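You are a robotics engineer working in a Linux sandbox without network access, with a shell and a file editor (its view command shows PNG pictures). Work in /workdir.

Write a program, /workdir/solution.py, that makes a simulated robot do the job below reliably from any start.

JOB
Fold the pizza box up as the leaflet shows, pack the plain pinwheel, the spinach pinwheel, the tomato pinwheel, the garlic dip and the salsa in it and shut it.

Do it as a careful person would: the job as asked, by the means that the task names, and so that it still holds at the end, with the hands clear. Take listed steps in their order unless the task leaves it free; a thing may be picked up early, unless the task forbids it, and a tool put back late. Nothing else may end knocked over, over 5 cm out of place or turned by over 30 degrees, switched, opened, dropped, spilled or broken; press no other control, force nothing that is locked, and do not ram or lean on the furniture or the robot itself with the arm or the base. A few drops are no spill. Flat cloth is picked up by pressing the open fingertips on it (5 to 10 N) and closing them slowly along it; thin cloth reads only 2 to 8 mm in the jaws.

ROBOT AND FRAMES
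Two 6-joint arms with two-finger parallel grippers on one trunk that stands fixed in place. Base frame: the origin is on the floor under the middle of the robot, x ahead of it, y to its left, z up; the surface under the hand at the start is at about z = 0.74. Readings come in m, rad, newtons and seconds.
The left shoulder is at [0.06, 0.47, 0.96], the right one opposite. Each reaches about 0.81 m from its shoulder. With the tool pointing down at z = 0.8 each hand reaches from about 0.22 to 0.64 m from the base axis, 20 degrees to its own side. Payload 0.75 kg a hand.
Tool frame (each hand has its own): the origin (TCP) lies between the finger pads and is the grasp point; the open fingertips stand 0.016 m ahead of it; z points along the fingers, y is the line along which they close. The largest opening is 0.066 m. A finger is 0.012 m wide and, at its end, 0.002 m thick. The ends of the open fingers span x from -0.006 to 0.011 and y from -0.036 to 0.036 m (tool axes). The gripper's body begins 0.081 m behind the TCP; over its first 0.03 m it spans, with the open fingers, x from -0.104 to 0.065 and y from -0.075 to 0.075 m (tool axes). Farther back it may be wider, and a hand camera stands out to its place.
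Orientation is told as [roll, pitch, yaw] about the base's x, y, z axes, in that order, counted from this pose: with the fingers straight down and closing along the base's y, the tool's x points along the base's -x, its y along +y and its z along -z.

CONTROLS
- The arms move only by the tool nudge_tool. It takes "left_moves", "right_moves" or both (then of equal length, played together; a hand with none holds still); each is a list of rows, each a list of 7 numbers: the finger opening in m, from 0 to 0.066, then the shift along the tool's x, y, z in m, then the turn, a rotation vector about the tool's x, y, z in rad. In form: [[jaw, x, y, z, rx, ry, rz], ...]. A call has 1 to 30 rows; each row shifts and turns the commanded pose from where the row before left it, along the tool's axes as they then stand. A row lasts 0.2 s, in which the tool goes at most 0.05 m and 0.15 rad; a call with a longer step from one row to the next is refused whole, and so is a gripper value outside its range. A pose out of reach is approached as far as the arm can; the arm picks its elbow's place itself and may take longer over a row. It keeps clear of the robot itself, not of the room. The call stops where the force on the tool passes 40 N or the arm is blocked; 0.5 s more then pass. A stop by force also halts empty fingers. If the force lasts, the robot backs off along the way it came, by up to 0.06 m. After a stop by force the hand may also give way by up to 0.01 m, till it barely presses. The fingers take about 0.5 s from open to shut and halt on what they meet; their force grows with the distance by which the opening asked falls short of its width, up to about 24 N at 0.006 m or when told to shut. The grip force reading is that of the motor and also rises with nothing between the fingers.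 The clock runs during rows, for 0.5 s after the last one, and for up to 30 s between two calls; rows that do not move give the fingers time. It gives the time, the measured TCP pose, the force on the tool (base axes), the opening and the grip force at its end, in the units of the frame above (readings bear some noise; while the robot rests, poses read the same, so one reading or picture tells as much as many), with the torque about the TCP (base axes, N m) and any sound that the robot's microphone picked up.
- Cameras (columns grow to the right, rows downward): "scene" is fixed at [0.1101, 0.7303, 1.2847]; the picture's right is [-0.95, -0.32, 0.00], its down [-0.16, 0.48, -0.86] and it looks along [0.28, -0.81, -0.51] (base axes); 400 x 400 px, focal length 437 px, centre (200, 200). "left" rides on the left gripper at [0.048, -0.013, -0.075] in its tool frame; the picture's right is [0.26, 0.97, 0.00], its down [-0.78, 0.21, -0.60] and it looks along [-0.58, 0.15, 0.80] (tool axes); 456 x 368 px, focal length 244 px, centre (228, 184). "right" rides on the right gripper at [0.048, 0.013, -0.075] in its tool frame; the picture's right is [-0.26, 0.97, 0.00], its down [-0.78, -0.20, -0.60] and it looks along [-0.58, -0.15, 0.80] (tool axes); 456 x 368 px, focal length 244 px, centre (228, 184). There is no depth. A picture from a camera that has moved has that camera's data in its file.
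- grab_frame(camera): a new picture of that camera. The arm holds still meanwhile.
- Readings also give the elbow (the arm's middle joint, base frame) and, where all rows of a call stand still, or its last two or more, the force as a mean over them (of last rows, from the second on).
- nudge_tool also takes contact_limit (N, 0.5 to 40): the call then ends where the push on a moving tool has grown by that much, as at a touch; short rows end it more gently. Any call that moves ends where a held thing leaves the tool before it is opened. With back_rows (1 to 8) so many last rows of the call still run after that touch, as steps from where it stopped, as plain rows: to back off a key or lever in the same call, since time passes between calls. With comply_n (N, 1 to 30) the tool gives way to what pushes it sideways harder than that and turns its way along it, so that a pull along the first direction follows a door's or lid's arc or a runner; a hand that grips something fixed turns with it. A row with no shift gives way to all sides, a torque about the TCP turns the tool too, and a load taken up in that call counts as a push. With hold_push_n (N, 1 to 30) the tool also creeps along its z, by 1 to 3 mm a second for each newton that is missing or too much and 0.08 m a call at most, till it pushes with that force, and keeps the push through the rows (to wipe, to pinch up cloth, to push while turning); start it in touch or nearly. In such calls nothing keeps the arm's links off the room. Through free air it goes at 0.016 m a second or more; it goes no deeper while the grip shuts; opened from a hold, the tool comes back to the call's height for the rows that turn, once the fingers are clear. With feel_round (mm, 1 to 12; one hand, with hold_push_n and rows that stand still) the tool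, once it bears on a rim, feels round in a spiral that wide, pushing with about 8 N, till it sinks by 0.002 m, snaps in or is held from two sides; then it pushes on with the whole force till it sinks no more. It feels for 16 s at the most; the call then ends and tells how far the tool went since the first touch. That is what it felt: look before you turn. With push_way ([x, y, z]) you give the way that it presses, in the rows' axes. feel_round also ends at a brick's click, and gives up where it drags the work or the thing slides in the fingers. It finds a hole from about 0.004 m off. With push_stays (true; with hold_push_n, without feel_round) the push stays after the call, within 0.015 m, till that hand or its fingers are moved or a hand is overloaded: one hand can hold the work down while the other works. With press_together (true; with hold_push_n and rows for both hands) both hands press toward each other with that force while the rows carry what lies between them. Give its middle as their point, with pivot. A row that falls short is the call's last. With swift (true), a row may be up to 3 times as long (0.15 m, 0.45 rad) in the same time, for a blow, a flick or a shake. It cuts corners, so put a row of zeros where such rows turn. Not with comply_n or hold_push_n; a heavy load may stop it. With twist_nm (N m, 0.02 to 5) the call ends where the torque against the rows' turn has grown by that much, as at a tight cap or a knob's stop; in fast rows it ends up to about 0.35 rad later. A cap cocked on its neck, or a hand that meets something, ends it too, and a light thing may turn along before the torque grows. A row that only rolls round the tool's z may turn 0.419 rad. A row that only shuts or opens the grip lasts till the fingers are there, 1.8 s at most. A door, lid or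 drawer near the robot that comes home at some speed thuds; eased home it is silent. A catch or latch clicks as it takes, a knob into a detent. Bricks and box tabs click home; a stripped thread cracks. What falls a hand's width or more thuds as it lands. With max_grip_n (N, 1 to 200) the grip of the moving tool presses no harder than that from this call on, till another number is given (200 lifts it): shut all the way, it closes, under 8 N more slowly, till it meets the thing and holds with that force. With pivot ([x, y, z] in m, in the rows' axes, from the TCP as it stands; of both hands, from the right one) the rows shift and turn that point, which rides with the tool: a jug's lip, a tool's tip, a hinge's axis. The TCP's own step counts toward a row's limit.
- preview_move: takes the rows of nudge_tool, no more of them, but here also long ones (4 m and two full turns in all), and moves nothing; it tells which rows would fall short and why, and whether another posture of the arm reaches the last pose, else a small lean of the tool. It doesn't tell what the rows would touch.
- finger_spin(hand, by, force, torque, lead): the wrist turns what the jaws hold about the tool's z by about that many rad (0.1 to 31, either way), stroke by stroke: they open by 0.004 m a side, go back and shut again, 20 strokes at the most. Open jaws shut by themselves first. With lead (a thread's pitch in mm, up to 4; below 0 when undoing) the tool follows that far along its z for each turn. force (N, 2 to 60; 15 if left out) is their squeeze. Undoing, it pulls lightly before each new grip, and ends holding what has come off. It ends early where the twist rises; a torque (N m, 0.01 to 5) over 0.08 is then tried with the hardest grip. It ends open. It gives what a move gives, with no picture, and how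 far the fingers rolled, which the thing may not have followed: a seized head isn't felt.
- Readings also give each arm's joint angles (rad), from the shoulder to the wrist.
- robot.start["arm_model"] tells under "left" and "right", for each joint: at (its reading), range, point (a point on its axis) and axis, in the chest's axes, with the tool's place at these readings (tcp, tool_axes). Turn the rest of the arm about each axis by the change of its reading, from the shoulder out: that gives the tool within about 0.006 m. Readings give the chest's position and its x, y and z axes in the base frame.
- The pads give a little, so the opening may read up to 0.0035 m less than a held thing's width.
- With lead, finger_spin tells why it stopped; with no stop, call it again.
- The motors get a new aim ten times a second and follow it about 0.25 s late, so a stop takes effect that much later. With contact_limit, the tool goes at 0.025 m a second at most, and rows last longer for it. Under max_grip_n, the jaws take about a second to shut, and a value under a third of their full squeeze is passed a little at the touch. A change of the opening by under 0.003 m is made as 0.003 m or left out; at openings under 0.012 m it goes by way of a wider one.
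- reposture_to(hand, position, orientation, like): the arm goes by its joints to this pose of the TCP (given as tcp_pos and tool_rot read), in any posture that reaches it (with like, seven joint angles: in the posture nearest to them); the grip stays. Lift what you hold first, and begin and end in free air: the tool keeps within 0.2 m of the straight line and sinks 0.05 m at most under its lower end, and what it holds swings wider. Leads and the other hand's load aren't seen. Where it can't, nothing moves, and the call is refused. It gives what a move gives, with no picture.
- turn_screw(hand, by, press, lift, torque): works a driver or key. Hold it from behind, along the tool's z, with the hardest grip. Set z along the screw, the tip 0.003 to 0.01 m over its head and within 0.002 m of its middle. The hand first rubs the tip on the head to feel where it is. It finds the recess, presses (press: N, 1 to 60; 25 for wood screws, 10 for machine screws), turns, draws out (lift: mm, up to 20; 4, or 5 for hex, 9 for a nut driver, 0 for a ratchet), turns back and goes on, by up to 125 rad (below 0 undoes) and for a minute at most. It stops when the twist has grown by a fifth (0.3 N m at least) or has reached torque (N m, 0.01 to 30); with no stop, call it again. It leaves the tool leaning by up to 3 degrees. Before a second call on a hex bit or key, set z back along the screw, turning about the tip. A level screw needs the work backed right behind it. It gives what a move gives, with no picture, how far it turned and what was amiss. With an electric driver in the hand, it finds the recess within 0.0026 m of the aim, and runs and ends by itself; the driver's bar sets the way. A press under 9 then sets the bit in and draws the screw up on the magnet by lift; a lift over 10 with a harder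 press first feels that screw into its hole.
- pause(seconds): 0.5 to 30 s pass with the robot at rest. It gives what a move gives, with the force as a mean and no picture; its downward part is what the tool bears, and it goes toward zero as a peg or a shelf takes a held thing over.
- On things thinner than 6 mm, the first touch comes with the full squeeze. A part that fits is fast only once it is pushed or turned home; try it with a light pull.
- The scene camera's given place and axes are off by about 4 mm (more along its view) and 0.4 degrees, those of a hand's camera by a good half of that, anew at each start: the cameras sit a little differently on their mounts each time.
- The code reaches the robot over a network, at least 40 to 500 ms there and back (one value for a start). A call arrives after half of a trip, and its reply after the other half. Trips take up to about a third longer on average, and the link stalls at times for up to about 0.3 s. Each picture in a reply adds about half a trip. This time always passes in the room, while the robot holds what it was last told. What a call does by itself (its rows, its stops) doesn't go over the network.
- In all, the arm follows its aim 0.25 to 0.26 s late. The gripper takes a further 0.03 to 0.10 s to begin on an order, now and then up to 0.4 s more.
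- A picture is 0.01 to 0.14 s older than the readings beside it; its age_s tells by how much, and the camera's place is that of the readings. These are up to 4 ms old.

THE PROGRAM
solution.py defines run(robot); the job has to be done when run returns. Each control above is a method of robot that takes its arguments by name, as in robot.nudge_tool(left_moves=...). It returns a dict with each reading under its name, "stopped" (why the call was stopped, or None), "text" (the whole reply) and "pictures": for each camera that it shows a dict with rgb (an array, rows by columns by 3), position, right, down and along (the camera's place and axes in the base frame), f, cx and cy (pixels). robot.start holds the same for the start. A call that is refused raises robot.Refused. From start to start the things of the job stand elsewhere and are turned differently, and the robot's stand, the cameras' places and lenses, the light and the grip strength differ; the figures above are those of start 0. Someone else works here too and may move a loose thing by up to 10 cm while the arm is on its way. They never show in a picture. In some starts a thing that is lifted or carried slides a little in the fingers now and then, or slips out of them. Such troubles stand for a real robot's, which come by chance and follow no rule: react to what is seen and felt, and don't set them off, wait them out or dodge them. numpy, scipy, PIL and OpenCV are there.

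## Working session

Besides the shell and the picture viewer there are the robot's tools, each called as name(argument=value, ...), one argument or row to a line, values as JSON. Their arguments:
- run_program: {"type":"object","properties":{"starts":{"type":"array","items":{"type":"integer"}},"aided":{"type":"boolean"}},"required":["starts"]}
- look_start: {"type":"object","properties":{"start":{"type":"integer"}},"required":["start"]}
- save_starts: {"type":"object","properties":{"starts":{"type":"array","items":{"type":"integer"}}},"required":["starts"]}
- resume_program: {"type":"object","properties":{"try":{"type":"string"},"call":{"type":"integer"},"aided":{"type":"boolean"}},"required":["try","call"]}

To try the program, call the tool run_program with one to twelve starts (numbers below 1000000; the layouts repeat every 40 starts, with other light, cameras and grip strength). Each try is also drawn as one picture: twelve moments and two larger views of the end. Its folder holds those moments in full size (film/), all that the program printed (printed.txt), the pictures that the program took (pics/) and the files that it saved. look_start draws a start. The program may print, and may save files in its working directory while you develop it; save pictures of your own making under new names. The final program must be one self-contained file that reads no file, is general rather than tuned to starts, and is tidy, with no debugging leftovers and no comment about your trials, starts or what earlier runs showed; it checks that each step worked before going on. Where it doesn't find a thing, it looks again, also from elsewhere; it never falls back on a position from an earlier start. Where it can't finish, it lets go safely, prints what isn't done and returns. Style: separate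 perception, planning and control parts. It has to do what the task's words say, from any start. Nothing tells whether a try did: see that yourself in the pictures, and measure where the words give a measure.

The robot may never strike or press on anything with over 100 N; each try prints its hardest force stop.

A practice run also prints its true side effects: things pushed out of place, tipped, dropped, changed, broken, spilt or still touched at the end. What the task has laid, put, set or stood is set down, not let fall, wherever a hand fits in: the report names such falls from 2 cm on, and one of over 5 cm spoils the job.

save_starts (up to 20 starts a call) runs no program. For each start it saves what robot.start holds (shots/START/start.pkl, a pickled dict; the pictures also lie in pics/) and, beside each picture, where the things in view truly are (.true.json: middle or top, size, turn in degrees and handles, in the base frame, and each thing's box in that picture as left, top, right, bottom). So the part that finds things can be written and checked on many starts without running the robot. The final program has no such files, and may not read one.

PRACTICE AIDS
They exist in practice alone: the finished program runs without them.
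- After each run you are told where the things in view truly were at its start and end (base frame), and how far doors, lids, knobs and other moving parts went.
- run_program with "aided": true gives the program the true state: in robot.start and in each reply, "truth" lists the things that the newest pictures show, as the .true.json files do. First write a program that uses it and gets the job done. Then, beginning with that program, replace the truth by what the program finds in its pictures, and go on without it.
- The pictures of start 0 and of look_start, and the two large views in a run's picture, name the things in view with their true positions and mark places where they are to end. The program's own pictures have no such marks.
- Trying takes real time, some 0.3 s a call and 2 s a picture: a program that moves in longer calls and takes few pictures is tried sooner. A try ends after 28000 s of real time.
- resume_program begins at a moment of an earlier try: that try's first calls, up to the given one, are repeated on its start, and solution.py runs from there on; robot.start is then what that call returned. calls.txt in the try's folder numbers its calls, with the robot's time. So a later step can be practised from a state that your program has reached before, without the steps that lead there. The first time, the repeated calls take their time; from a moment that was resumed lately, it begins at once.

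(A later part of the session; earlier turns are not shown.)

View /workdir/tmp/scenes.png

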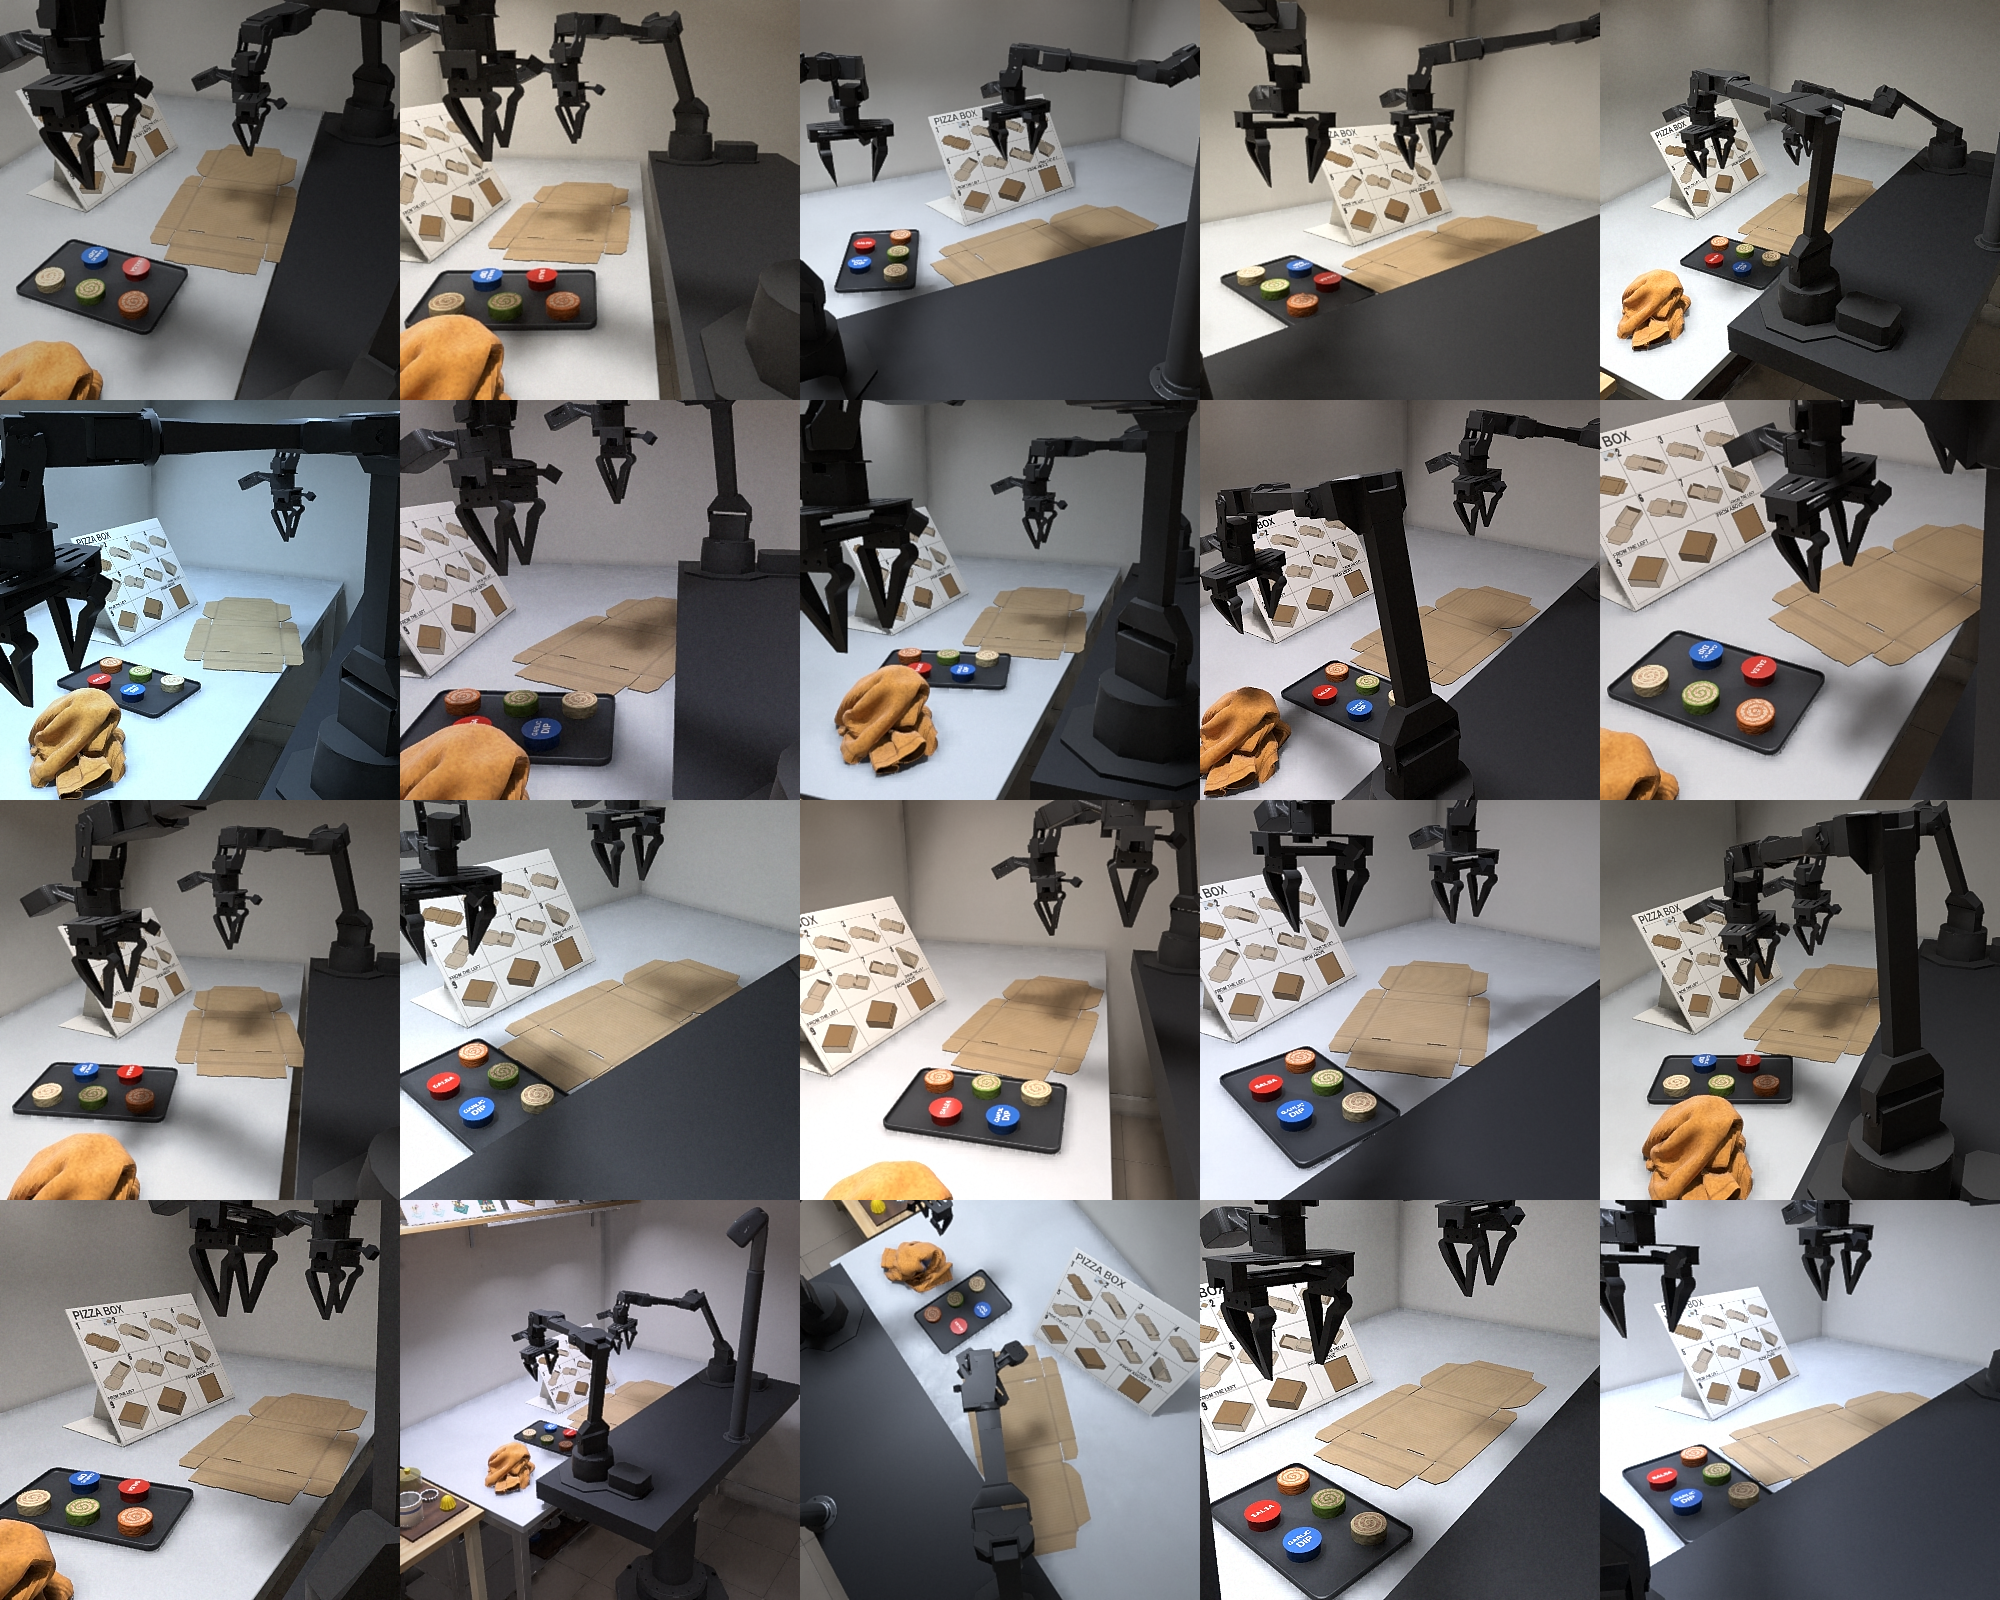

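View /workdir/tmp/s0.png

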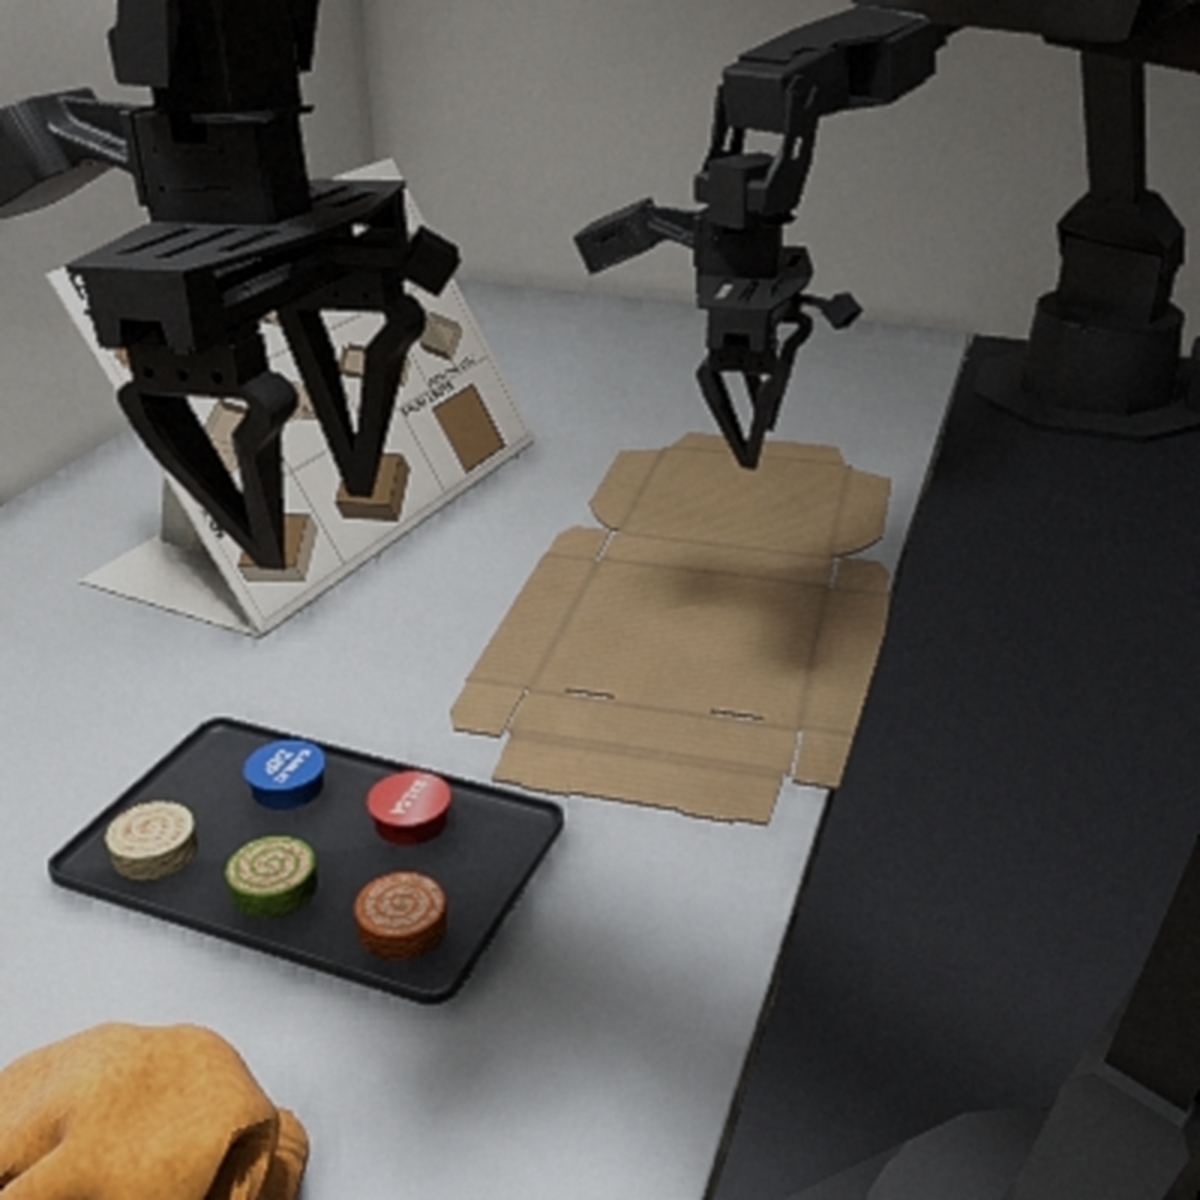

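```bash
cd /workdir; cat > tmp/lay.py <<'E'
import json,pickle,sys
for i in range(20):
    T={}
    for c in ['scene','right','left']:
        d=json.load(open(f'shots/{i}/pics/000_{c}.true.json'))
        for t in d['things']: T[t['name']]=t
    s=pickle.load(open(f'shots/{i}/start.pkl','rb'))
    b=T['pizza box']
    print(i,b['centre'],b['size'],b['yaw'],[ (n[:3],T[n]['centre'][:2],T[n]['size'][0]) for n in ['plain pinwheel','spinach pinwheel','tomato pinwheel','garlic dip','salsa'] if n in T])
    print('   ',s['left_tcp_pos'],s['right_tcp_pos'],s['chest position'],s['arm_model']['left']['point'][1],s['pictures']['scene']['position'],s['pictures']['left']['f'],s['pictures']['right']['f'])
    if i in(0,1,18):
        for n,t in T.items(): print('      ',{k:v for k,v in t.items() if k!='box'})
E
python3 tmp/lay.py
```

```text
0 [0.331, -0.102, 0.741] [0.193, 0.203, 0.003] -175.0 [('pla', [0.568, 0.243], 0.05), ('spi', [0.483, 0.247], 0.05), ('tom', [0.399, 0.252], 0.05), ('gar', [0.524, 0.163], 0.049), ('sal', [0.434, 0.168], 0.049)]
    [0.3581, 0.3468, 1.0695] [0.2829, -0.0514, 0.9439] [-0.0, 0.0, 0.96] [0.06, 0.47, 0.0] [0.1101 0.7303 1.2847] 244.3 244.3
       {'name': 'pizza box', 'centre': [0.331, -0.102, 0.741], 'size': [0.193, 0.203, 0.003], 'yaw': -175.0, 'tilt': 0, 'foot_top_z': [0.74, 0.743]}
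       {'name': 'plain pinwheel', 'centre': [0.568, 0.243, 0.754], 'size': [0.05, 0.05, 0.02], 'yaw': -93.0, 'tilt': 0, 'foot_top_z': [0.744, 0.764]}
       {'name': 'pizza box inside', 'top': [0.331, -0.103, 0.743], 'size': [0.166, 0.166], 'yaw': -175.0}
       {'name': 'spinach pinwheel', 'centre': [0.483, 0.247, 0.754], 'size': [0.05, 0.05, 0.02], 'yaw': -23.0, 'tilt': 0, 'foot_top_z': [0.744, 0.764]}
       {'name': 'tomato pinwheel', 'centre': [0.399, 0.252, 0.754], 'size': [0.05, 0.05, 0.02], 'yaw': 47.0, 'tilt': 0, 'foot_top_z': [0.744, 0.764]}
       {'name': 'garlic dip', 'centre': [0.524, 0.163, 0.754], 'size': [0.049, 0.049, 0.02], 'yaw': 87.0, 'tilt': 0, 'foot_top_z': [0.744, 0.764]}
       {'name': 'salsa', 'centre': [0.434, 0.168, 0.754], 'size': [0.049, 0.049, 0.02], 'yaw': 87.0, 'tilt': 0, 'foot_top_z': [0.744, 0.764]}
       {'name': 'pizza box front wall', 'centre': [0.321, 0.024, 0.741], 'moves': 'turns', 'axis': [1.0, 0.08, 0.0], 'pivot': [0.323, 0.0, 0.741], 'now': -0.0, 'shut_open': [90.0, 0.0]}
       {'name': 'pizza box right side', 'centre': [0.211, -0.111, 0.741], 'moves': 'turns', 'axis': [-0.08, 1.0, 0.0], 'pivot': [0.235, -0.109, 0.741], 'now': 0.0, 'shut_open': [90.0, 0.0]}
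       {'name': 'pizza box right front ear', 'centre': [0.2, 0.016, 0.741], 'handles': [[0.203, 0.039, 0.741]], 'moves': 'turns', 'axis': [1.0, 0.08, 0.0], 'pivot': [0.202, -0.014, 0.741], 'now': -0.0, 'shut_open': [90.0, 0.0]}
       {'name': 'pizza box wall top', 'centre': [0.319, 0.052, 0.741], 'moves': 'turns', 'axis': [1.0, 0.08, 0.0], 'pivot': [0.319, 0.048, 0.741], 'now': -0.0, 'shut_open': [90.0, 0.0]}
       {'name': 'pizza box inner wall', 'centre': [0.317, 0.079, 0.741], 'handles': [[0.316, 0.095, 0.741]], 'moves': 'turns', 'axis': [1.0, 0.08, 0.0], 'pivot': [0.319, 0.055, 0.741], 'now': 0.0, 'shut_open': [90.0, 0.0]}
       {'name': 'pizza box left side', 'centre': [0.452, -0.092, 0.741], 'moves': 'turns', 'axis': [0.08, -1.0, 0.0], 'pivot': [0.427, -0.094, 0.741], 'now': 0.0, 'shut_open': [90.0, 0.0]}
       {'name': 'pizza box left front ear', 'centre': [0.442, 0.035, 0.741], 'handles': [[0.43, 0.057, 0.741]], 'moves': 'turns', 'axis': [1.0, 0.08, 0.0], 'pivot': [0.445, 0.006, 0.741], 'now': -0.0, 'shut_open': [90.0, 0.0]}
       {'name': 'pizza box back wall', 'centre': [0.341, -0.228, 0.741], 'moves': 'turns', 'axis': [-1.0, -0.08, 0.0], 'pivot': [0.339, -0.203, 0.741], 'now': -0.0, 'shut_open': [90.0, 0.0]}
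       {'name': 'pizza box right back ear', 'centre': [0.221, -0.237, 0.741], 'handles': [[0.227, -0.257, 0.741]], 'moves': 'turns', 'axis': [-1.0, -0.08, 0.0], 'pivot': [0.218, -0.209, 0.741], 'now': 0.0, 'shut_open': [90.0, 0.0]}
1 [0.378, -0.132, 0.741] [0.193, 0.203, 0.003] 179.0 [('pla', [0.497, 0.265], 0.05), ('spi', [0.413, 0.257], 0.05), ('tom', [0.328, 0.249], 0.05), ('gar', [0.466, 0.18], 0.049), ('sal', [0.376, 0.171], 0.049)]
    [0.3953, 0.3279, 1.0094] [0.3495, -0.0349, 0.9679] [-0.0, 0.0, 0.96] [0.06, 0.47, 0.0] [0.2342 0.8026 1.0886] 244.3 244.3
       {'name': 'pizza box', 'centre': [0.378, -0.132, 0.741], 'size': [0.193, 0.203, 0.003], 'yaw': 179.0, 'tilt': 0, 'foot_top_z': [0.74, 0.743]}
       {'name': 'plain pinwheel', 'centre': [0.497, 0.265, 0.754], 'size': [0.05, 0.05, 0.02], 'yaw': -84.0, 'tilt': 0, 'foot_top_z': [0.744, 0.764]}
       {'name': 'pizza box inside', 'top': [0.378, -0.134, 0.743], 'size': [0.166, 0.166], 'yaw': 179.0}
       {'name': 'spinach pinwheel', 'centre': [0.413, 0.257, 0.754], 'size': [0.05, 0.05, 0.02], 'yaw': -14.0, 'tilt': 0, 'foot_top_z': [0.744, 0.764]}
       {'name': 'tomato pinwheel', 'centre': [0.328, 0.249, 0.754], 'size': [0.05, 0.05, 0.02], 'yaw': 56.0, 'tilt': 0, 'foot_top_z': [0.744, 0.764]}
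       {'name': 'garlic dip', 'centre': [0.466, 0.18, 0.754], 'size': [0.049, 0.049, 0.02], 'yaw': 96.0, 'tilt': 0, 'foot_top_z': [0.744, 0.764]}
       {'name': 'salsa', 'centre': [0.376, 0.171, 0.754], 'size': [0.049, 0.049, 0.02], 'yaw': 96.0, 'tilt': 0, 'foot_top_z': [0.744, 0.764]}
       {'name': 'pizza box front wall', 'centre': [0.381, -0.006, 0.741], 'moves': 'turns', 'axis': [1.0, -0.02, 0.0], 'pivot': [0.38, -0.03, 0.741], 'now': -0.0, 'shut_open': [90.0, 0.0]}
       {'name': 'pizza box wall top', 'centre': [0.381, 0.022, 0.741], 'moves': 'turns', 'axis': [1.0, -0.02, 0.0], 'pivot': [0.381, 0.019, 0.741], 'now': -0.0, 'shut_open': [90.0, 0.0]}
       {'name': 'pizza box inner wall', 'centre': [0.382, 0.05, 0.741], 'handles': [[0.382, 0.066, 0.741]], 'moves': 'turns', 'axis': [1.0, -0.02, 0.0], 'pivot': [0.381, 0.025, 0.741], 'now': 0.0, 'shut_open': [90.0, 0.0]}
       {'name': 'pizza box right front ear', 'centre': [0.26, -0.002, 0.741], 'handles': [[0.264, 0.021, 0.741]], 'moves': 'turns', 'axis': [1.0, -0.02, 0.0], 'pivot': [0.258, -0.031, 0.741], 'now': -0.0, 'shut_open': [90.0, 0.0]}
       {'name': 'pizza box right side', 'centre': [0.257, -0.129, 0.741], 'moves': 'turns', 'axis': [0.02, 1.0, 0.0], 'pivot': [0.281, -0.13, 0.741], 'now': 0.0, 'shut_open': [90.0, 0.0]}
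       {'name': 'pizza box left front ear', 'centre': [0.502, -0.007, 0.741], 'handles': [[0.492, 0.016, 0.741]], 'moves': 'turns', 'axis': [1.0, -0.02, 0.0], 'pivot': [0.502, -0.036, 0.741], 'now': -0.0, 'shut_open': [90.0, 0.0]}
       {'name': 'small orange t-shirt', 'centre': [0.422, 0.468, 0.772], 'corners': [[0.322, 0.503, 0.742], [0.493, 0.369, 0.743], [0.523, 0.418, 0.744], [0.374, 0.586, 0.748]], 'top_z': 0.851, 'own_corners': [[0.501, 0.473, 0.741], [0.429, 0.465, 0.741], [0.372, 0.567, 0.741], [0.477, 0.392, 0.741]], 'lies_open': 0.2, 'neck': [0.338, 0.491, 0.745]}
       {'name': 'black serving tray', 'centre': [0.417, 0.216, 0.746], 'size': [0.17, 0.27, 0.012], 'yaw': 96.0, 'tilt': 0, 'foot_top_z': [0.74, 0.752]}
       {'name': 'pizza box left side', 'centre': [0.499, -0.135, 0.741], 'moves': 'turns', 'axis': [-0.02, -1.0, 0.0], 'pivot': [0.474, -0.134, 0.741], 'now': 0.0, 'shut_open': [90.0, 0.0]}
2 [0.357, -0.082, 0.741] [0.193, 0.203, 0.003] -173.0 [('pla', [0.402, 0.22], 0.05), ('spi', [0.48, 0.187], 0.05), ('tom', [0.559, 0.154], 0.05), ('gar', [0.47, 0.28], 0.049), ('sal', [0.553, 0.246], 0.049)]
    [0.3576, 0.293, 1.0116] [0.3479, -0.0511, 1.0082] [-0.0, 0.0001, 0.9598] [0.06, 0.47, 0.0] [-0.6144  0.5175  1.3785] 244.3 244.3
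3 [0.381, -0.163, 0.741] [0.193, 0.203, 0.003] -169.0 [('pla', [0.525, 0.194], 0.05), ('spi', [0.44, 0.184], 0.05), ('tom', [0.356, 0.175], 0.05), ('gar', [0.494, 0.108], 0.049), ('sal', [0.404, 0.098], 0.049)]
    [0.3793, 0.1758, 0.9695] [0.3939, -0.1346, 0.9653] [0.0001, 0.0001, 0.96] [0.06, 0.47, 0.0] [-0.2544  0.4781  1.0926] 244.3 244.3
4 [0.362, -0.012, 0.741] [0.193, 0.203, 0.003] -179.0 [('pla', [0.312, 0.239], 0.05), ('spi', [0.397, 0.243], 0.05), ('tom', [0.482, 0.247], 0.05), ('gar', [0.348, 0.323], 0.049), ('sal', [0.438, 0.327], 0.049)]
    [0.3577, 0.3972, 1.0719] [0.3496, 0.0122, 0.9714] [-0.0, 0.0001, 0.96] [0.06, 0.47, 0.0] [-0.4045  1.2906  1.5498] 244.3 244.3
5 [0.441, -0.214, 0.741] [0.193, 0.203, 0.003] -163.0 [('pla', [0.486, 0.132], 0.05), ('spi', [0.57, 0.118], 0.05), ('tom', [0.654, 0.104], 0.05), ('gar', [0.539, 0.207], 0.049), ('sal', [0.628, 0.191], 0.049)]
    [0.3199, 0.7239, 1.0547] [0.3254, -0.1366, 1.0439] [-0.0001, -0.0001, 0.9599] [0.06, 0.47, 0.0] [0.0252 1.0894 1.2541] 244.3 244.3
6 [0.291, -0.165, 0.741] [0.193, 0.203, 0.003] 160.0 [('pla', [0.31, 0.107], 0.05), ('spi', [0.394, 0.115], 0.05), ('tom', [0.479, 0.124], 0.05), ('gar', [0.341, 0.192], 0.049), ('sal', [0.431, 0.201], 0.049)]
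    [0.3586, 0.2134, 0.9881] [0.2779, -0.0788, 1.0443] [0.0001, 0.0, 0.96] [0.06, 0.47, 0.0] [0.1786 0.7112 1.0768] 244.3 244.3
7 [0.391, -0.166, 0.741] [0.193, 0.203, 0.003] -171.0 [('pla', [0.412, 0.098], 0.05), ('spi', [0.494, 0.117], 0.05), ('tom', [0.577, 0.137], 0.05), ('gar', [0.432, 0.187], 0.049), ('sal', [0.519, 0.207], 0.049)]
    [0.2924, 0.7492, 1.061] [0.3446, -0.071, 0.9918] [0.0001, 0.0001, 0.96] [0.06, 0.47, 0.0] [0.0399 1.13   1.214 ] 244.3 244.3
8 [0.406, -0.125, 0.741] [0.193, 0.203, 0.003] 177.0 [('pla', [0.316, 0.146], 0.05), ('spi', [0.401, 0.145], 0.05), ('tom', [0.486, 0.144], 0.05), ('gar', [0.357, 0.228], 0.049), ('sal', [0.447, 0.227], 0.049)]
    [0.4717, 0.3605, 0.9769] [0.279, -0.0731, 1.0686] [0.0, -0.0001, 0.9599] [0.06, 0.47, 0.0] [-0.2161  0.9141  1.3826] 244.3 244.3
9 [0.393, -0.234, 0.741] [0.193, 0.203, 0.003] 164.0 [('pla', [0.582, 0.172], 0.05), ('spi', [0.497, 0.165], 0.05), ('tom', [0.413, 0.157], 0.05), ('gar', [0.549, 0.087], 0.049), ('sal', [0.46, 0.079], 0.049)]
    [0.3288, 0.1299, 0.9874] [0.2717, -0.0989, 1.0546] [0.0, 0.0001, 0.9601] [0.06, 0.47, 0.0] [0.0902 0.5877 1.2572] 244.3 244.3
10 [0.335, -0.123, 0.741] [0.193, 0.203, 0.003] -169.0 [('pla', [0.617, 0.255], 0.05), ('spi', [0.533, 0.24], 0.05), ('tom', [0.449, 0.226], 0.05), ('gar', [0.591, 0.167], 0.049), ('sal', [0.503, 0.152], 0.049)]
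    [0.4349, 0.3102, 0.9903] [0.348, -0.0505, 0.9948] [-0.0001, 0.0001, 0.9601] [0.06, 0.47, 0.0] [0.187  0.7655 1.1599] 244.3 244.3
11 [0.368, -0.121, 0.741] [0.193, 0.203, 0.003] -179.0 [('pla', [0.279, 0.132], 0.05), ('spi', [0.364, 0.135], 0.05), ('tom', [0.449, 0.138], 0.05), ('gar', [0.316, 0.216], 0.049), ('sal', [0.406, 0.219], 0.049)]
    [0.3686, 0.197, 0.9949] [0.3322, -0.1186, 1.0478] [0.0001, 0.0, 0.9599] [0.06, 0.47, 0.0] [-0.1872  0.4741  1.234 ] 244.3 244.3
12 [0.426, -0.175, 0.741] [0.193, 0.203, 0.003] 173.0 [('pla', [0.366, 0.091], 0.05), ('spi', [0.451, 0.092], 0.05), ('tom', [0.536, 0.093], 0.05), ('gar', [0.405, 0.173], 0.049), ('sal', [0.495, 0.175], 0.049)]
    [0.2624, 0.1228, 1.0683] [0.3819, -0.1663, 0.983] [-0.0, 0.0002, 0.96] [0.06, 0.47, 0.0] [0.2939 0.6807 1.1573] 244.3 244.3
13 [0.446, -0.238, 0.741] [0.193, 0.203, 0.003] -150.0 [('pla', [0.308, 0.061], 0.05), ('spi', [0.392, 0.049], 0.05), ('tom', [0.476, 0.037], 0.05), ('gar', [0.359, 0.137], 0.049), ('sal', [0.448, 0.124], 0.049)]
    [0.3448, 0.0779, 1.0331] [0.3449, -0.2357, 0.9872] [0.0001, 0.0, 0.9602] [0.06, 0.47, 0.0] [-0.1249  0.4611  1.1738] 244.3 244.3
14 [0.361, -0.16, 0.741] [0.193, 0.203, 0.003] -178.0 [('pla', [0.515, 0.246], 0.05), ('spi', [0.435, 0.218], 0.05), ('tom', [0.355, 0.189], 0.05), ('gar', [0.505, 0.156], 0.049), ('sal', [0.421, 0.125], 0.049)]
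    [0.3614, 0.2089, 0.9816] [0.3451, -0.064, 0.9658] [-0.0002, -0.0, 0.96] [0.06, 0.47, 0.0] [-0.0079  1.0074  1.3175] 244.3 244.3
15 [0.397, -0.186, 0.741] [0.193, 0.203, 0.003] -175.0 [('pla', [0.617, 0.234], 0.05), ('spi', [0.534, 0.215], 0.05), ('tom', [0.451, 0.195], 0.05), ('gar', [0.597, 0.145], 0.049), ('sal', [0.509, 0.125], 0.049)]
    [0.3144, 0.1626, 1.0746] [0.2751, -0.086, 1.0474] [0.0001, 0.0, 0.96] [0.06, 0.47, 0.0] [0.0572 0.6859 1.1385] 244.3 244.3
16 [0.352, -0.083, 0.741] [0.193, 0.203, 0.003] -179.0 [('pla', [0.496, 0.286], 0.05), ('spi', [0.411, 0.281], 0.05), ('tom', [0.327, 0.276], 0.05), ('gar', [0.461, 0.202], 0.049), ('sal', [0.372, 0.196], 0.049)]
    [0.3554, 0.3577, 1.0587] [0.2858, -0.0345, 1.0514] [-0.0, -0.0, 0.96] [0.06, 0.47, 0.0] [-0.7953  1.6208  1.7411] 244.3 244.3
17 [0.364, -0.06, 0.741] [0.193, 0.203, 0.003] 157.0 [('pla', [0.493, 0.354], 0.05), ('spi', [0.408, 0.349], 0.05), ('tom', [0.324, 0.345], 0.05), ('gar', [0.458, 0.27], 0.049), ('sal', [0.368, 0.265], 0.049)]
    [0.4259, 0.4151, 1.0283] [0.286, 0.0122, 0.9424] [-0.0, 0.0, 0.96] [0.06, 0.47, 0.0] [ 0.187  -0.2243  1.8378] 244.3 244.3
18 [0.433, -0.258, 0.741] [0.193, 0.203, 0.003] 179.0 [('pla', [0.314, 0.059], 0.05), ('spi', [0.399, 0.048], 0.05), ('tom', [0.483, 0.037], 0.05), ('gar', [0.365, 0.135], 0.049), ('sal', [0.454, 0.123], 0.049)]
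    [0.3185, 0.1542, 1.0331] [0.2611, -0.1241, 1.0675] [-0.0, 0.0, 0.9601] [0.06, 0.47, 0.0] [-0.0453  0.4856  1.2056] 244.3 244.3
       {'name': 'pizza box', 'centre': [0.433, -0.258, 0.741], 'size': [0.193, 0.203, 0.003], 'yaw': 179.0, 'tilt': 0, 'foot_top_z': [0.74, 0.743]}
       {'name': 'plain pinwheel', 'centre': [0.314, 0.059, 0.754], 'size': [0.05, 0.05, 0.02], 'yaw': 82.0, 'tilt': 0, 'foot_top_z': [0.744, 0.764]}
       {'name': 'pizza box inside', 'top': [0.433, -0.259, 0.743], 'size': [0.166, 0.166], 'yaw': 179.0}
       {'name': 'spinach pinwheel', 'centre': [0.399, 0.048, 0.754], 'size': [0.05, 0.05, 0.02], 'yaw': 152.0, 'tilt': 0, 'foot_top_z': [0.744, 0.764]}
       {'name': 'tomato pinwheel', 'centre': [0.483, 0.037, 0.754], 'size': [0.05, 0.05, 0.02], 'yaw': -138.0, 'tilt': 0, 'foot_top_z': [0.744, 0.764]}
       {'name': 'garlic dip', 'centre': [0.365, 0.135, 0.754], 'size': [0.049, 0.049, 0.02], 'yaw': -98.0, 'tilt': 0, 'foot_top_z': [0.744, 0.764]}
       {'name': 'salsa', 'centre': [0.454, 0.123, 0.754], 'size': [0.049, 0.049, 0.02], 'yaw': -98.0, 'tilt': 0, 'foot_top_z': [0.744, 0.764]}
       {'name': 'black serving tray', 'centre': [0.404, 0.089, 0.746], 'size': [0.17, 0.27, 0.012], 'yaw': -98.0, 'tilt': 0, 'foot_top_z': [0.74, 0.752]}
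       {'name': 'pizza box right front ear', 'centre': [0.315, -0.128, 0.741], 'handles': [[0.32, -0.105, 0.741]], 'moves': 'turns', 'axis': [1.0, -0.02, 0.0], 'pivot': [0.314, -0.157, 0.741], 'now': -0.0, 'shut_open': [90.0, 0.0]}
       {'name': 'small orange t-shirt', 'centre': [0.422, 0.368, 0.772], 'corners': [[0.323, 0.403, 0.742], [0.493, 0.269, 0.743], [0.523, 0.317, 0.744], [0.375, 0.486, 0.748]], 'top_z': 0.851, 'own_corners': [[0.501, 0.373, 0.741], [0.429, 0.365, 0.741], [0.373, 0.467, 0.741], [0.477, 0.291, 0.741]], 'lies_open': 0.2, 'neck': [0.338, 0.391, 0.745]}
       {'name': 'pizza box right side', 'centre': [0.312, -0.255, 0.741], 'moves': 'turns', 'axis': [0.02, 1.0, 0.0], 'pivot': [0.337, -0.256, 0.741], 'now': 0.0, 'shut_open': [90.0, 0.0]}
       {'name': 'pizza box front wall', 'centre': [0.436, -0.131, 0.741], 'moves': 'turns', 'axis': [1.0, -0.02, 0.0], 'pivot': [0.435, -0.156, 0.741], 'now': -0.0, 'shut_open': [90.0, 0.0]}
       {'name': 'pizza box wall top', 'centre': [0.436, -0.104, 0.741], 'moves': 'turns', 'axis': [1.0, -0.02, 0.0], 'pivot': [0.436, -0.107, 0.741], 'now': -0.0, 'shut_open': [90.0, 0.0]}
       {'name': 'pizza box inner wall', 'centre': [0.437, -0.076, 0.741], 'handles': [[0.437, -0.06, 0.741]], 'moves': 'turns', 'axis': [1.0, -0.02, 0.0], 'pivot': [0.437, -0.1, 0.741], 'now': 0.0, 'shut_open': [90.0, 0.0]}
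       {'name': 'pizza box right back ear', 'centre': [0.31, -0.381, 0.741], 'handles': [[0.314, -0.402, 0.741]], 'moves': 'turns', 'axis': [-1.0, 0.02, 0.0], 'pivot': [0.31, -0.353, 0.741], 'now': 0.0, 'shut_open': [90.0, 0.0]}
       {'name': 'pizza box left front ear', 'centre': [0.557, -0.133, 0.741], 'handles': [[0.547, -0.11, 0.741]], 'moves': 'turns', 'axis': [1.0, -0.02, 0.0], 'pivot': [0.557, -0.162, 0.741], 'now': -0.0, 'shut_open': [90.0, 0.0]}
19 [0.352, -0.148, 0.741] [0.193, 0.203, 0.003] 169.0 [('pla', [0.298, 0.127], 0.05), ('spi', [0.383, 0.116], 0.05), ('tom', [0.467, 0.105], 0.05), ('gar', [0.349, 0.203], 0.049), ('sal', [0.438, 0.192], 0.049)]
    [0.3463, 0.2345, 1.0485] [0.2748, -0.0866, 1.0711] [-0.0001, 0.0, 0.9601] [0.06, 0.47, 0.0] [-0.1744  0.5189  1.153 ] 244.3 244.3
```

```bash
cd /workdir; mkdir -p dev; cat > solution.py <<'E'
import numpy as np, json, pickle
from scipy.spatial.transform import Rotation as Rot
from PIL import Image
R0=np.diag([-1.,1.,-1.])
def rpy2R(r): return Rot.from_euler('xyz',r).as_matrix()@R0
def run(robot):
    s=robot.start
    print([k for k in s])
    print([m for m in dir(robot) if not m.startswith('_')])
    n=[0]
    def go(h,p,rpy):
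        try:
            r=robot.reposture_to(hand=h,position=p,orientation=rpy)
            print(r['text'])
        except robot.Refused as e:
            print('refused',e)
    def shot(c):
        r=robot.grab_frame(camera=c)
        print(c, list(r.keys()))
        for t in r.get('truth',[]):
            if 'pizza' in t['name'] or 'leaf' in t['name']: print({k:v for k,v in t.items()})
    go('right',[0.45,-0.10,0.95],[0,-0.5,0]); shot('right')
    go('right',[0.50,-0.15,0.93],[0,-0.6,0.2]); shot('right')
    go('right',[0.50,-0.05,0.93],[0,-0.6,0.2]); shot('right')
    go('right',[0.30,-0.10,1.0],[0,0.5,0]); shot('right')
    go('right',[0.30,-0.32,1.0],[0,0.5,0]); shot('right')
    r=robot.nudge_tool(right_moves=[[0,0,0,0,0,0,0]]*4)
    print(r['text'], list(r['pictures']))
    for i in range(3):
        r=robot.nudge_tool(right_moves=[[0,0,0,0,0,0,0]]*2)
        print(r['right_tcp_pos'],r['right_tool_rot'],r['t'])
    for i in range(3):
        r=robot.nudge_tool(right_moves=[[0,0,0.001,0,0,0,0]]*2)
        print(r['right_tcp_pos'],r['right_tool_rot'],r['t'])
    r=robot.preview_move(right_moves=[[0,0,0.3,0,0,0,0],[0,0,0,0.8,0,0,0]])
    print(r)
E
```

```text
(no output)
```

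run_program(
  starts=[0],
  aided=true,
)

```text
start 0: the program ran to its end; ended at 15 s after 18 calls; force stops 0; side effects: none; picture: runs/003_start0/film.png
truly, at the start (base frame, m): pizza box middle [0.331, -0.102, 0.741], turned -175.0 degrees; plain pinwheel middle [0.568, 0.243, 0.754], turned -93.0 degrees; pizza box inside top [0.331, -0.103, 0.743], turned -175.0 degrees; spinach pinwheel middle [0.483, 0.247, 0.754], turned -23.0 degrees; tomato pinwheel middle [0.399, 0.252, 0.754], turned 47.0 degrees; garlic dip middle [0.524, 0.163, 0.754], turned 87.0 degrees; salsa middle [0.434, 0.168, 0.754], turned 87.0 degrees; pizza box front wall middle [0.321, 0.024, 0.741], turned to -0.0 degrees (shut 90.0, open 0.0); pizza box right side middle [0.211, -0.111, 0.741], turned to 0.0 degrees (shut 90.0, open 0.0); pizza box right front ear middle [0.2, 0.016, 0.741], turned to -0.0 degrees (shut 90.0, open 0.0); pizza box wall top middle [0.319, 0.052, 0.741], turned to -0.0 degrees (shut 90.0, open 0.0); pizza box inner wall middle [0.317, 0.079, 0.741], turned to 0.0 degrees (shut 90.0, open 0.0); pizza box left side middle [0.452, -0.092, 0.741], turned to 0.0 degrees (shut 90.0, open 0.0); pizza box left front ear middle [0.442, 0.035, 0.741], turned to -0.0 degrees (shut 90.0, open 0.0); pizza box back wall middle [0.341, -0.228, 0.741], turned to -0.0 degrees (shut 90.0, open 0.0); pizza box right back ear middle [0.221, -0.237, 0.741], turned to 0.0 degrees (shut 90.0, open 0.0)
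truly, at the end (base frame, m): pizza box middle [0.331, -0.102, 0.741], turned -175.0 degrees; plain pinwheel middle [0.568, 0.243, 0.754], turned -93.0 degrees; pizza box inside top [0.331, -0.103, 0.743], turned -175.0 degrees; spinach pinwheel middle [0.483, 0.247, 0.754], turned -23.0 degrees; tomato pinwheel middle [0.399, 0.252, 0.754], turned 47.0 degrees; garlic dip middle [0.524, 0.163, 0.754], turned 87.0 degrees; salsa middle [0.434, 0.168, 0.754], turned 87.0 degrees; pizza box lid middle [0.351, -0.348, 0.741], turned to 0.0 degrees (shut 90.0, open 0.0); pizza box right lid wing middle [0.24, -0.36, 0.741], turned to 0.0 degrees (shut 90.0, open 0.0); pizza box back wall middle [0.341, -0.228, 0.741], turned to -0.0 degrees (shut 90.0, open 0.0); pizza box right back ear middle [0.221, -0.237, 0.741], turned to 0.0 degrees (shut 90.0, open 0.0); pizza box lid flap middle [0.36, -0.464, 0.741], turned to 0.0 degrees (shut 90.0, open 0.0); pizza box left lid wing middle [0.462, -0.343, 0.741], turned to 0.0 degrees (shut 90.0, open 0.0); pizza box left back ear middle [0.462, -0.217, 0.741], turned to 0.0 degrees (shut 90.0, open 0.0); small orange t-shirt middle [0.422, 0.468, 0.772], its own corners (two of the hem, then the upper outer ends) [[0.501, 0.473, 0.741], [0.429, 0.465, 0.741], [0.373, 0.567, 0.741], [0.477, 0.391, 0.741]], the middle of its top edge [0.338, 0.491, 0.745], 20% lying open; pizza box right side middle [0.211, -0.111, 0.741], turned to 0.0 degrees (shut 90.0, open 0.0)
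truly, parts that move: pizza box front wall turns from 90 (shut) to 0 (open) degrees: -0 at the start, -0 to -0 on the way, -0 at the end; pizza box right side turns from 90 (shut) to 0 (open) degrees: 0 at the start, 0 to 0 on the way, 0 at the end; pizza box right front ear turns from 90 (shut) to 0 (open) degrees: -0 at the start, -0 to -0 on the way, -0 at the end; pizza box wall top turns from 90 (shut) to 0 (open) degrees: -0 at the start, -0 to -0 on the way, -0 at the end; pizza box inner wall turns from 90 (shut) to 0 (open) degrees: 0 at the start, 0 to 0 on the way, 0 at the end; pizza box left side turns from 90 (shut) to 0 (open) degrees: 0 at the start, 0 to 0 on the way, 0 at the end; pizza box left front ear turns from 90 (shut) to 0 (open) degrees: -0 at the start, -0 to -0 on the way, -0 at the end; pizza box back wall turns from 90 (shut) to 0 (open) degrees: -0 at the start, -0 to -0 on the way, -0 at the end
aw': -23.0, 'tilt': 0, 'foot_top_z': [0.744, 0.764]}, {'name': 'tomato pinwheel', 'centre': [0.399, 0.252, 0.754], 'size': [0.05, 0.05, 0.02], 'yaw': 47.0, 'tilt': 0, 'foot_top_z': [0.744, 0.764]}, {'name': 'garlic dip', 'centre': [0.524, 0.163, 0.754], 'size': [0.049, 0.049, 0.02], 'yaw': 87.0, 'tilt': 0, 'foot_top_z': [0.744, 0.764]}, {'name': 'salsa', 'centre': [0.434, 0.168, 0.754], 'size': [0.049, 0.049, 0.02], 'yaw': 87.0, 'tilt': 0, 'foot_top_z': [0.744, 0.764]}, {'name': 'pizza box lid', 'centre': [0.351, -0.348, 0.741], 'moves': 'turns', 'axis': [-1.0, -0.08, 0.0], 'pivot': [0.343, -0.252, 0.741], 'now': 0.0, 'shut_open': [90.0, 0.0]}, {'name': 'pizza box right lid wing', 'centre': [0.24, -0.36, 0.741], 'handles': [[0.228, -0.373, 0.741]], 'moves': 'turns', 'axis': [-0.08, 1.0, 0.0], 'pivot': [0.259, -0.356, 0.741], 'now': 0.0, 'shut_open':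 [90.0, 0.0]}, {'name': 'pizza box back wall', 'centre': [0.341, -0.228, 0.741], 'moves': 'turns', 'axis': [-1.0, -0.08, 0.0], 'pivot': [0.339, -0.203, 0.741], 'now': -0.0, 'shut_open': [90.0, 0.0]}, {'name': 'pizza box right back ear', 'centre': [0.221, -0.237, 0.741], 'handles': [[0.227, -0.257, 0.741]], 'moves': 'turns', 'axis': [-1.0, -0.08, 0.0], 'pivot': [0.218, -0.209, 0.741], 'now': 0.0, 'shut_open': [90.0, 0.0]}, {'name': 'pizza box lid flap', 'centre': [0.36, -0.464, 0.741], 'handles': [[0.361, -0.477, 0.741]], 'moves': 'turns', 'axis': [-1.0, -0.08, 0.0], 'pivot': [0.359, -0.444, 0.741], 'now': 0.0, 'shut_open': [90.0, 0.0]}, {'name': 'pizza box left lid wing', 'centre': [0.462, -0.343, 0.741], 'handles': [[0.477, -0.353, 0.741]], 'moves': 'turns', 'axis': [0.08, -1.0, 0.0], 'pivot': [0.443, -0.341, 0.741], 'now': 0.0, 'shut_open': [90.0, 0.0]}, {'name': 'pizza box left back ear', 'centre': [0.462, -0.217, 0.741], 'handles': [[0.454, -0.239, 0.741]], 'moves': 'turns', 'axis': [-1.0, -0.08, 0.0], 'pivot': [0.46, -0.19, 0.741], 'now': 0.0, 'shut_open': [90.0, 0.0]}, {'name': 'small orange t-shirt', 'centre': [0.422, 0.468, 0.772], 'corners': [[0.323, 0.503, 0.742], [0.493, 0.369, 0.743], [0.523, 0.417, 0.744], [0.375, 0.586, 0.748]], 'top_z': 0.851, 'own_corners': [[0.501, 0.473, 0.741], [0.429, 0.465, 0.741], [0.373, 0.567, 0.741], [0.477, 0.391, 0.741]], 'lies_open': 0.2, 'neck': [0.338, 0.491, 0.745]}, {'name': 'pizza box right side', 'centre': [0.211, -0.111, 0.741], 'moves': 'turns', 'axis': [-0.08, 1.0, 0.0], 'pivot': [0.235, -0.109, 0.741], 'now': 0.0, 'shut_open': [90.0, 0.0]}], 'pictures': {}}
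```

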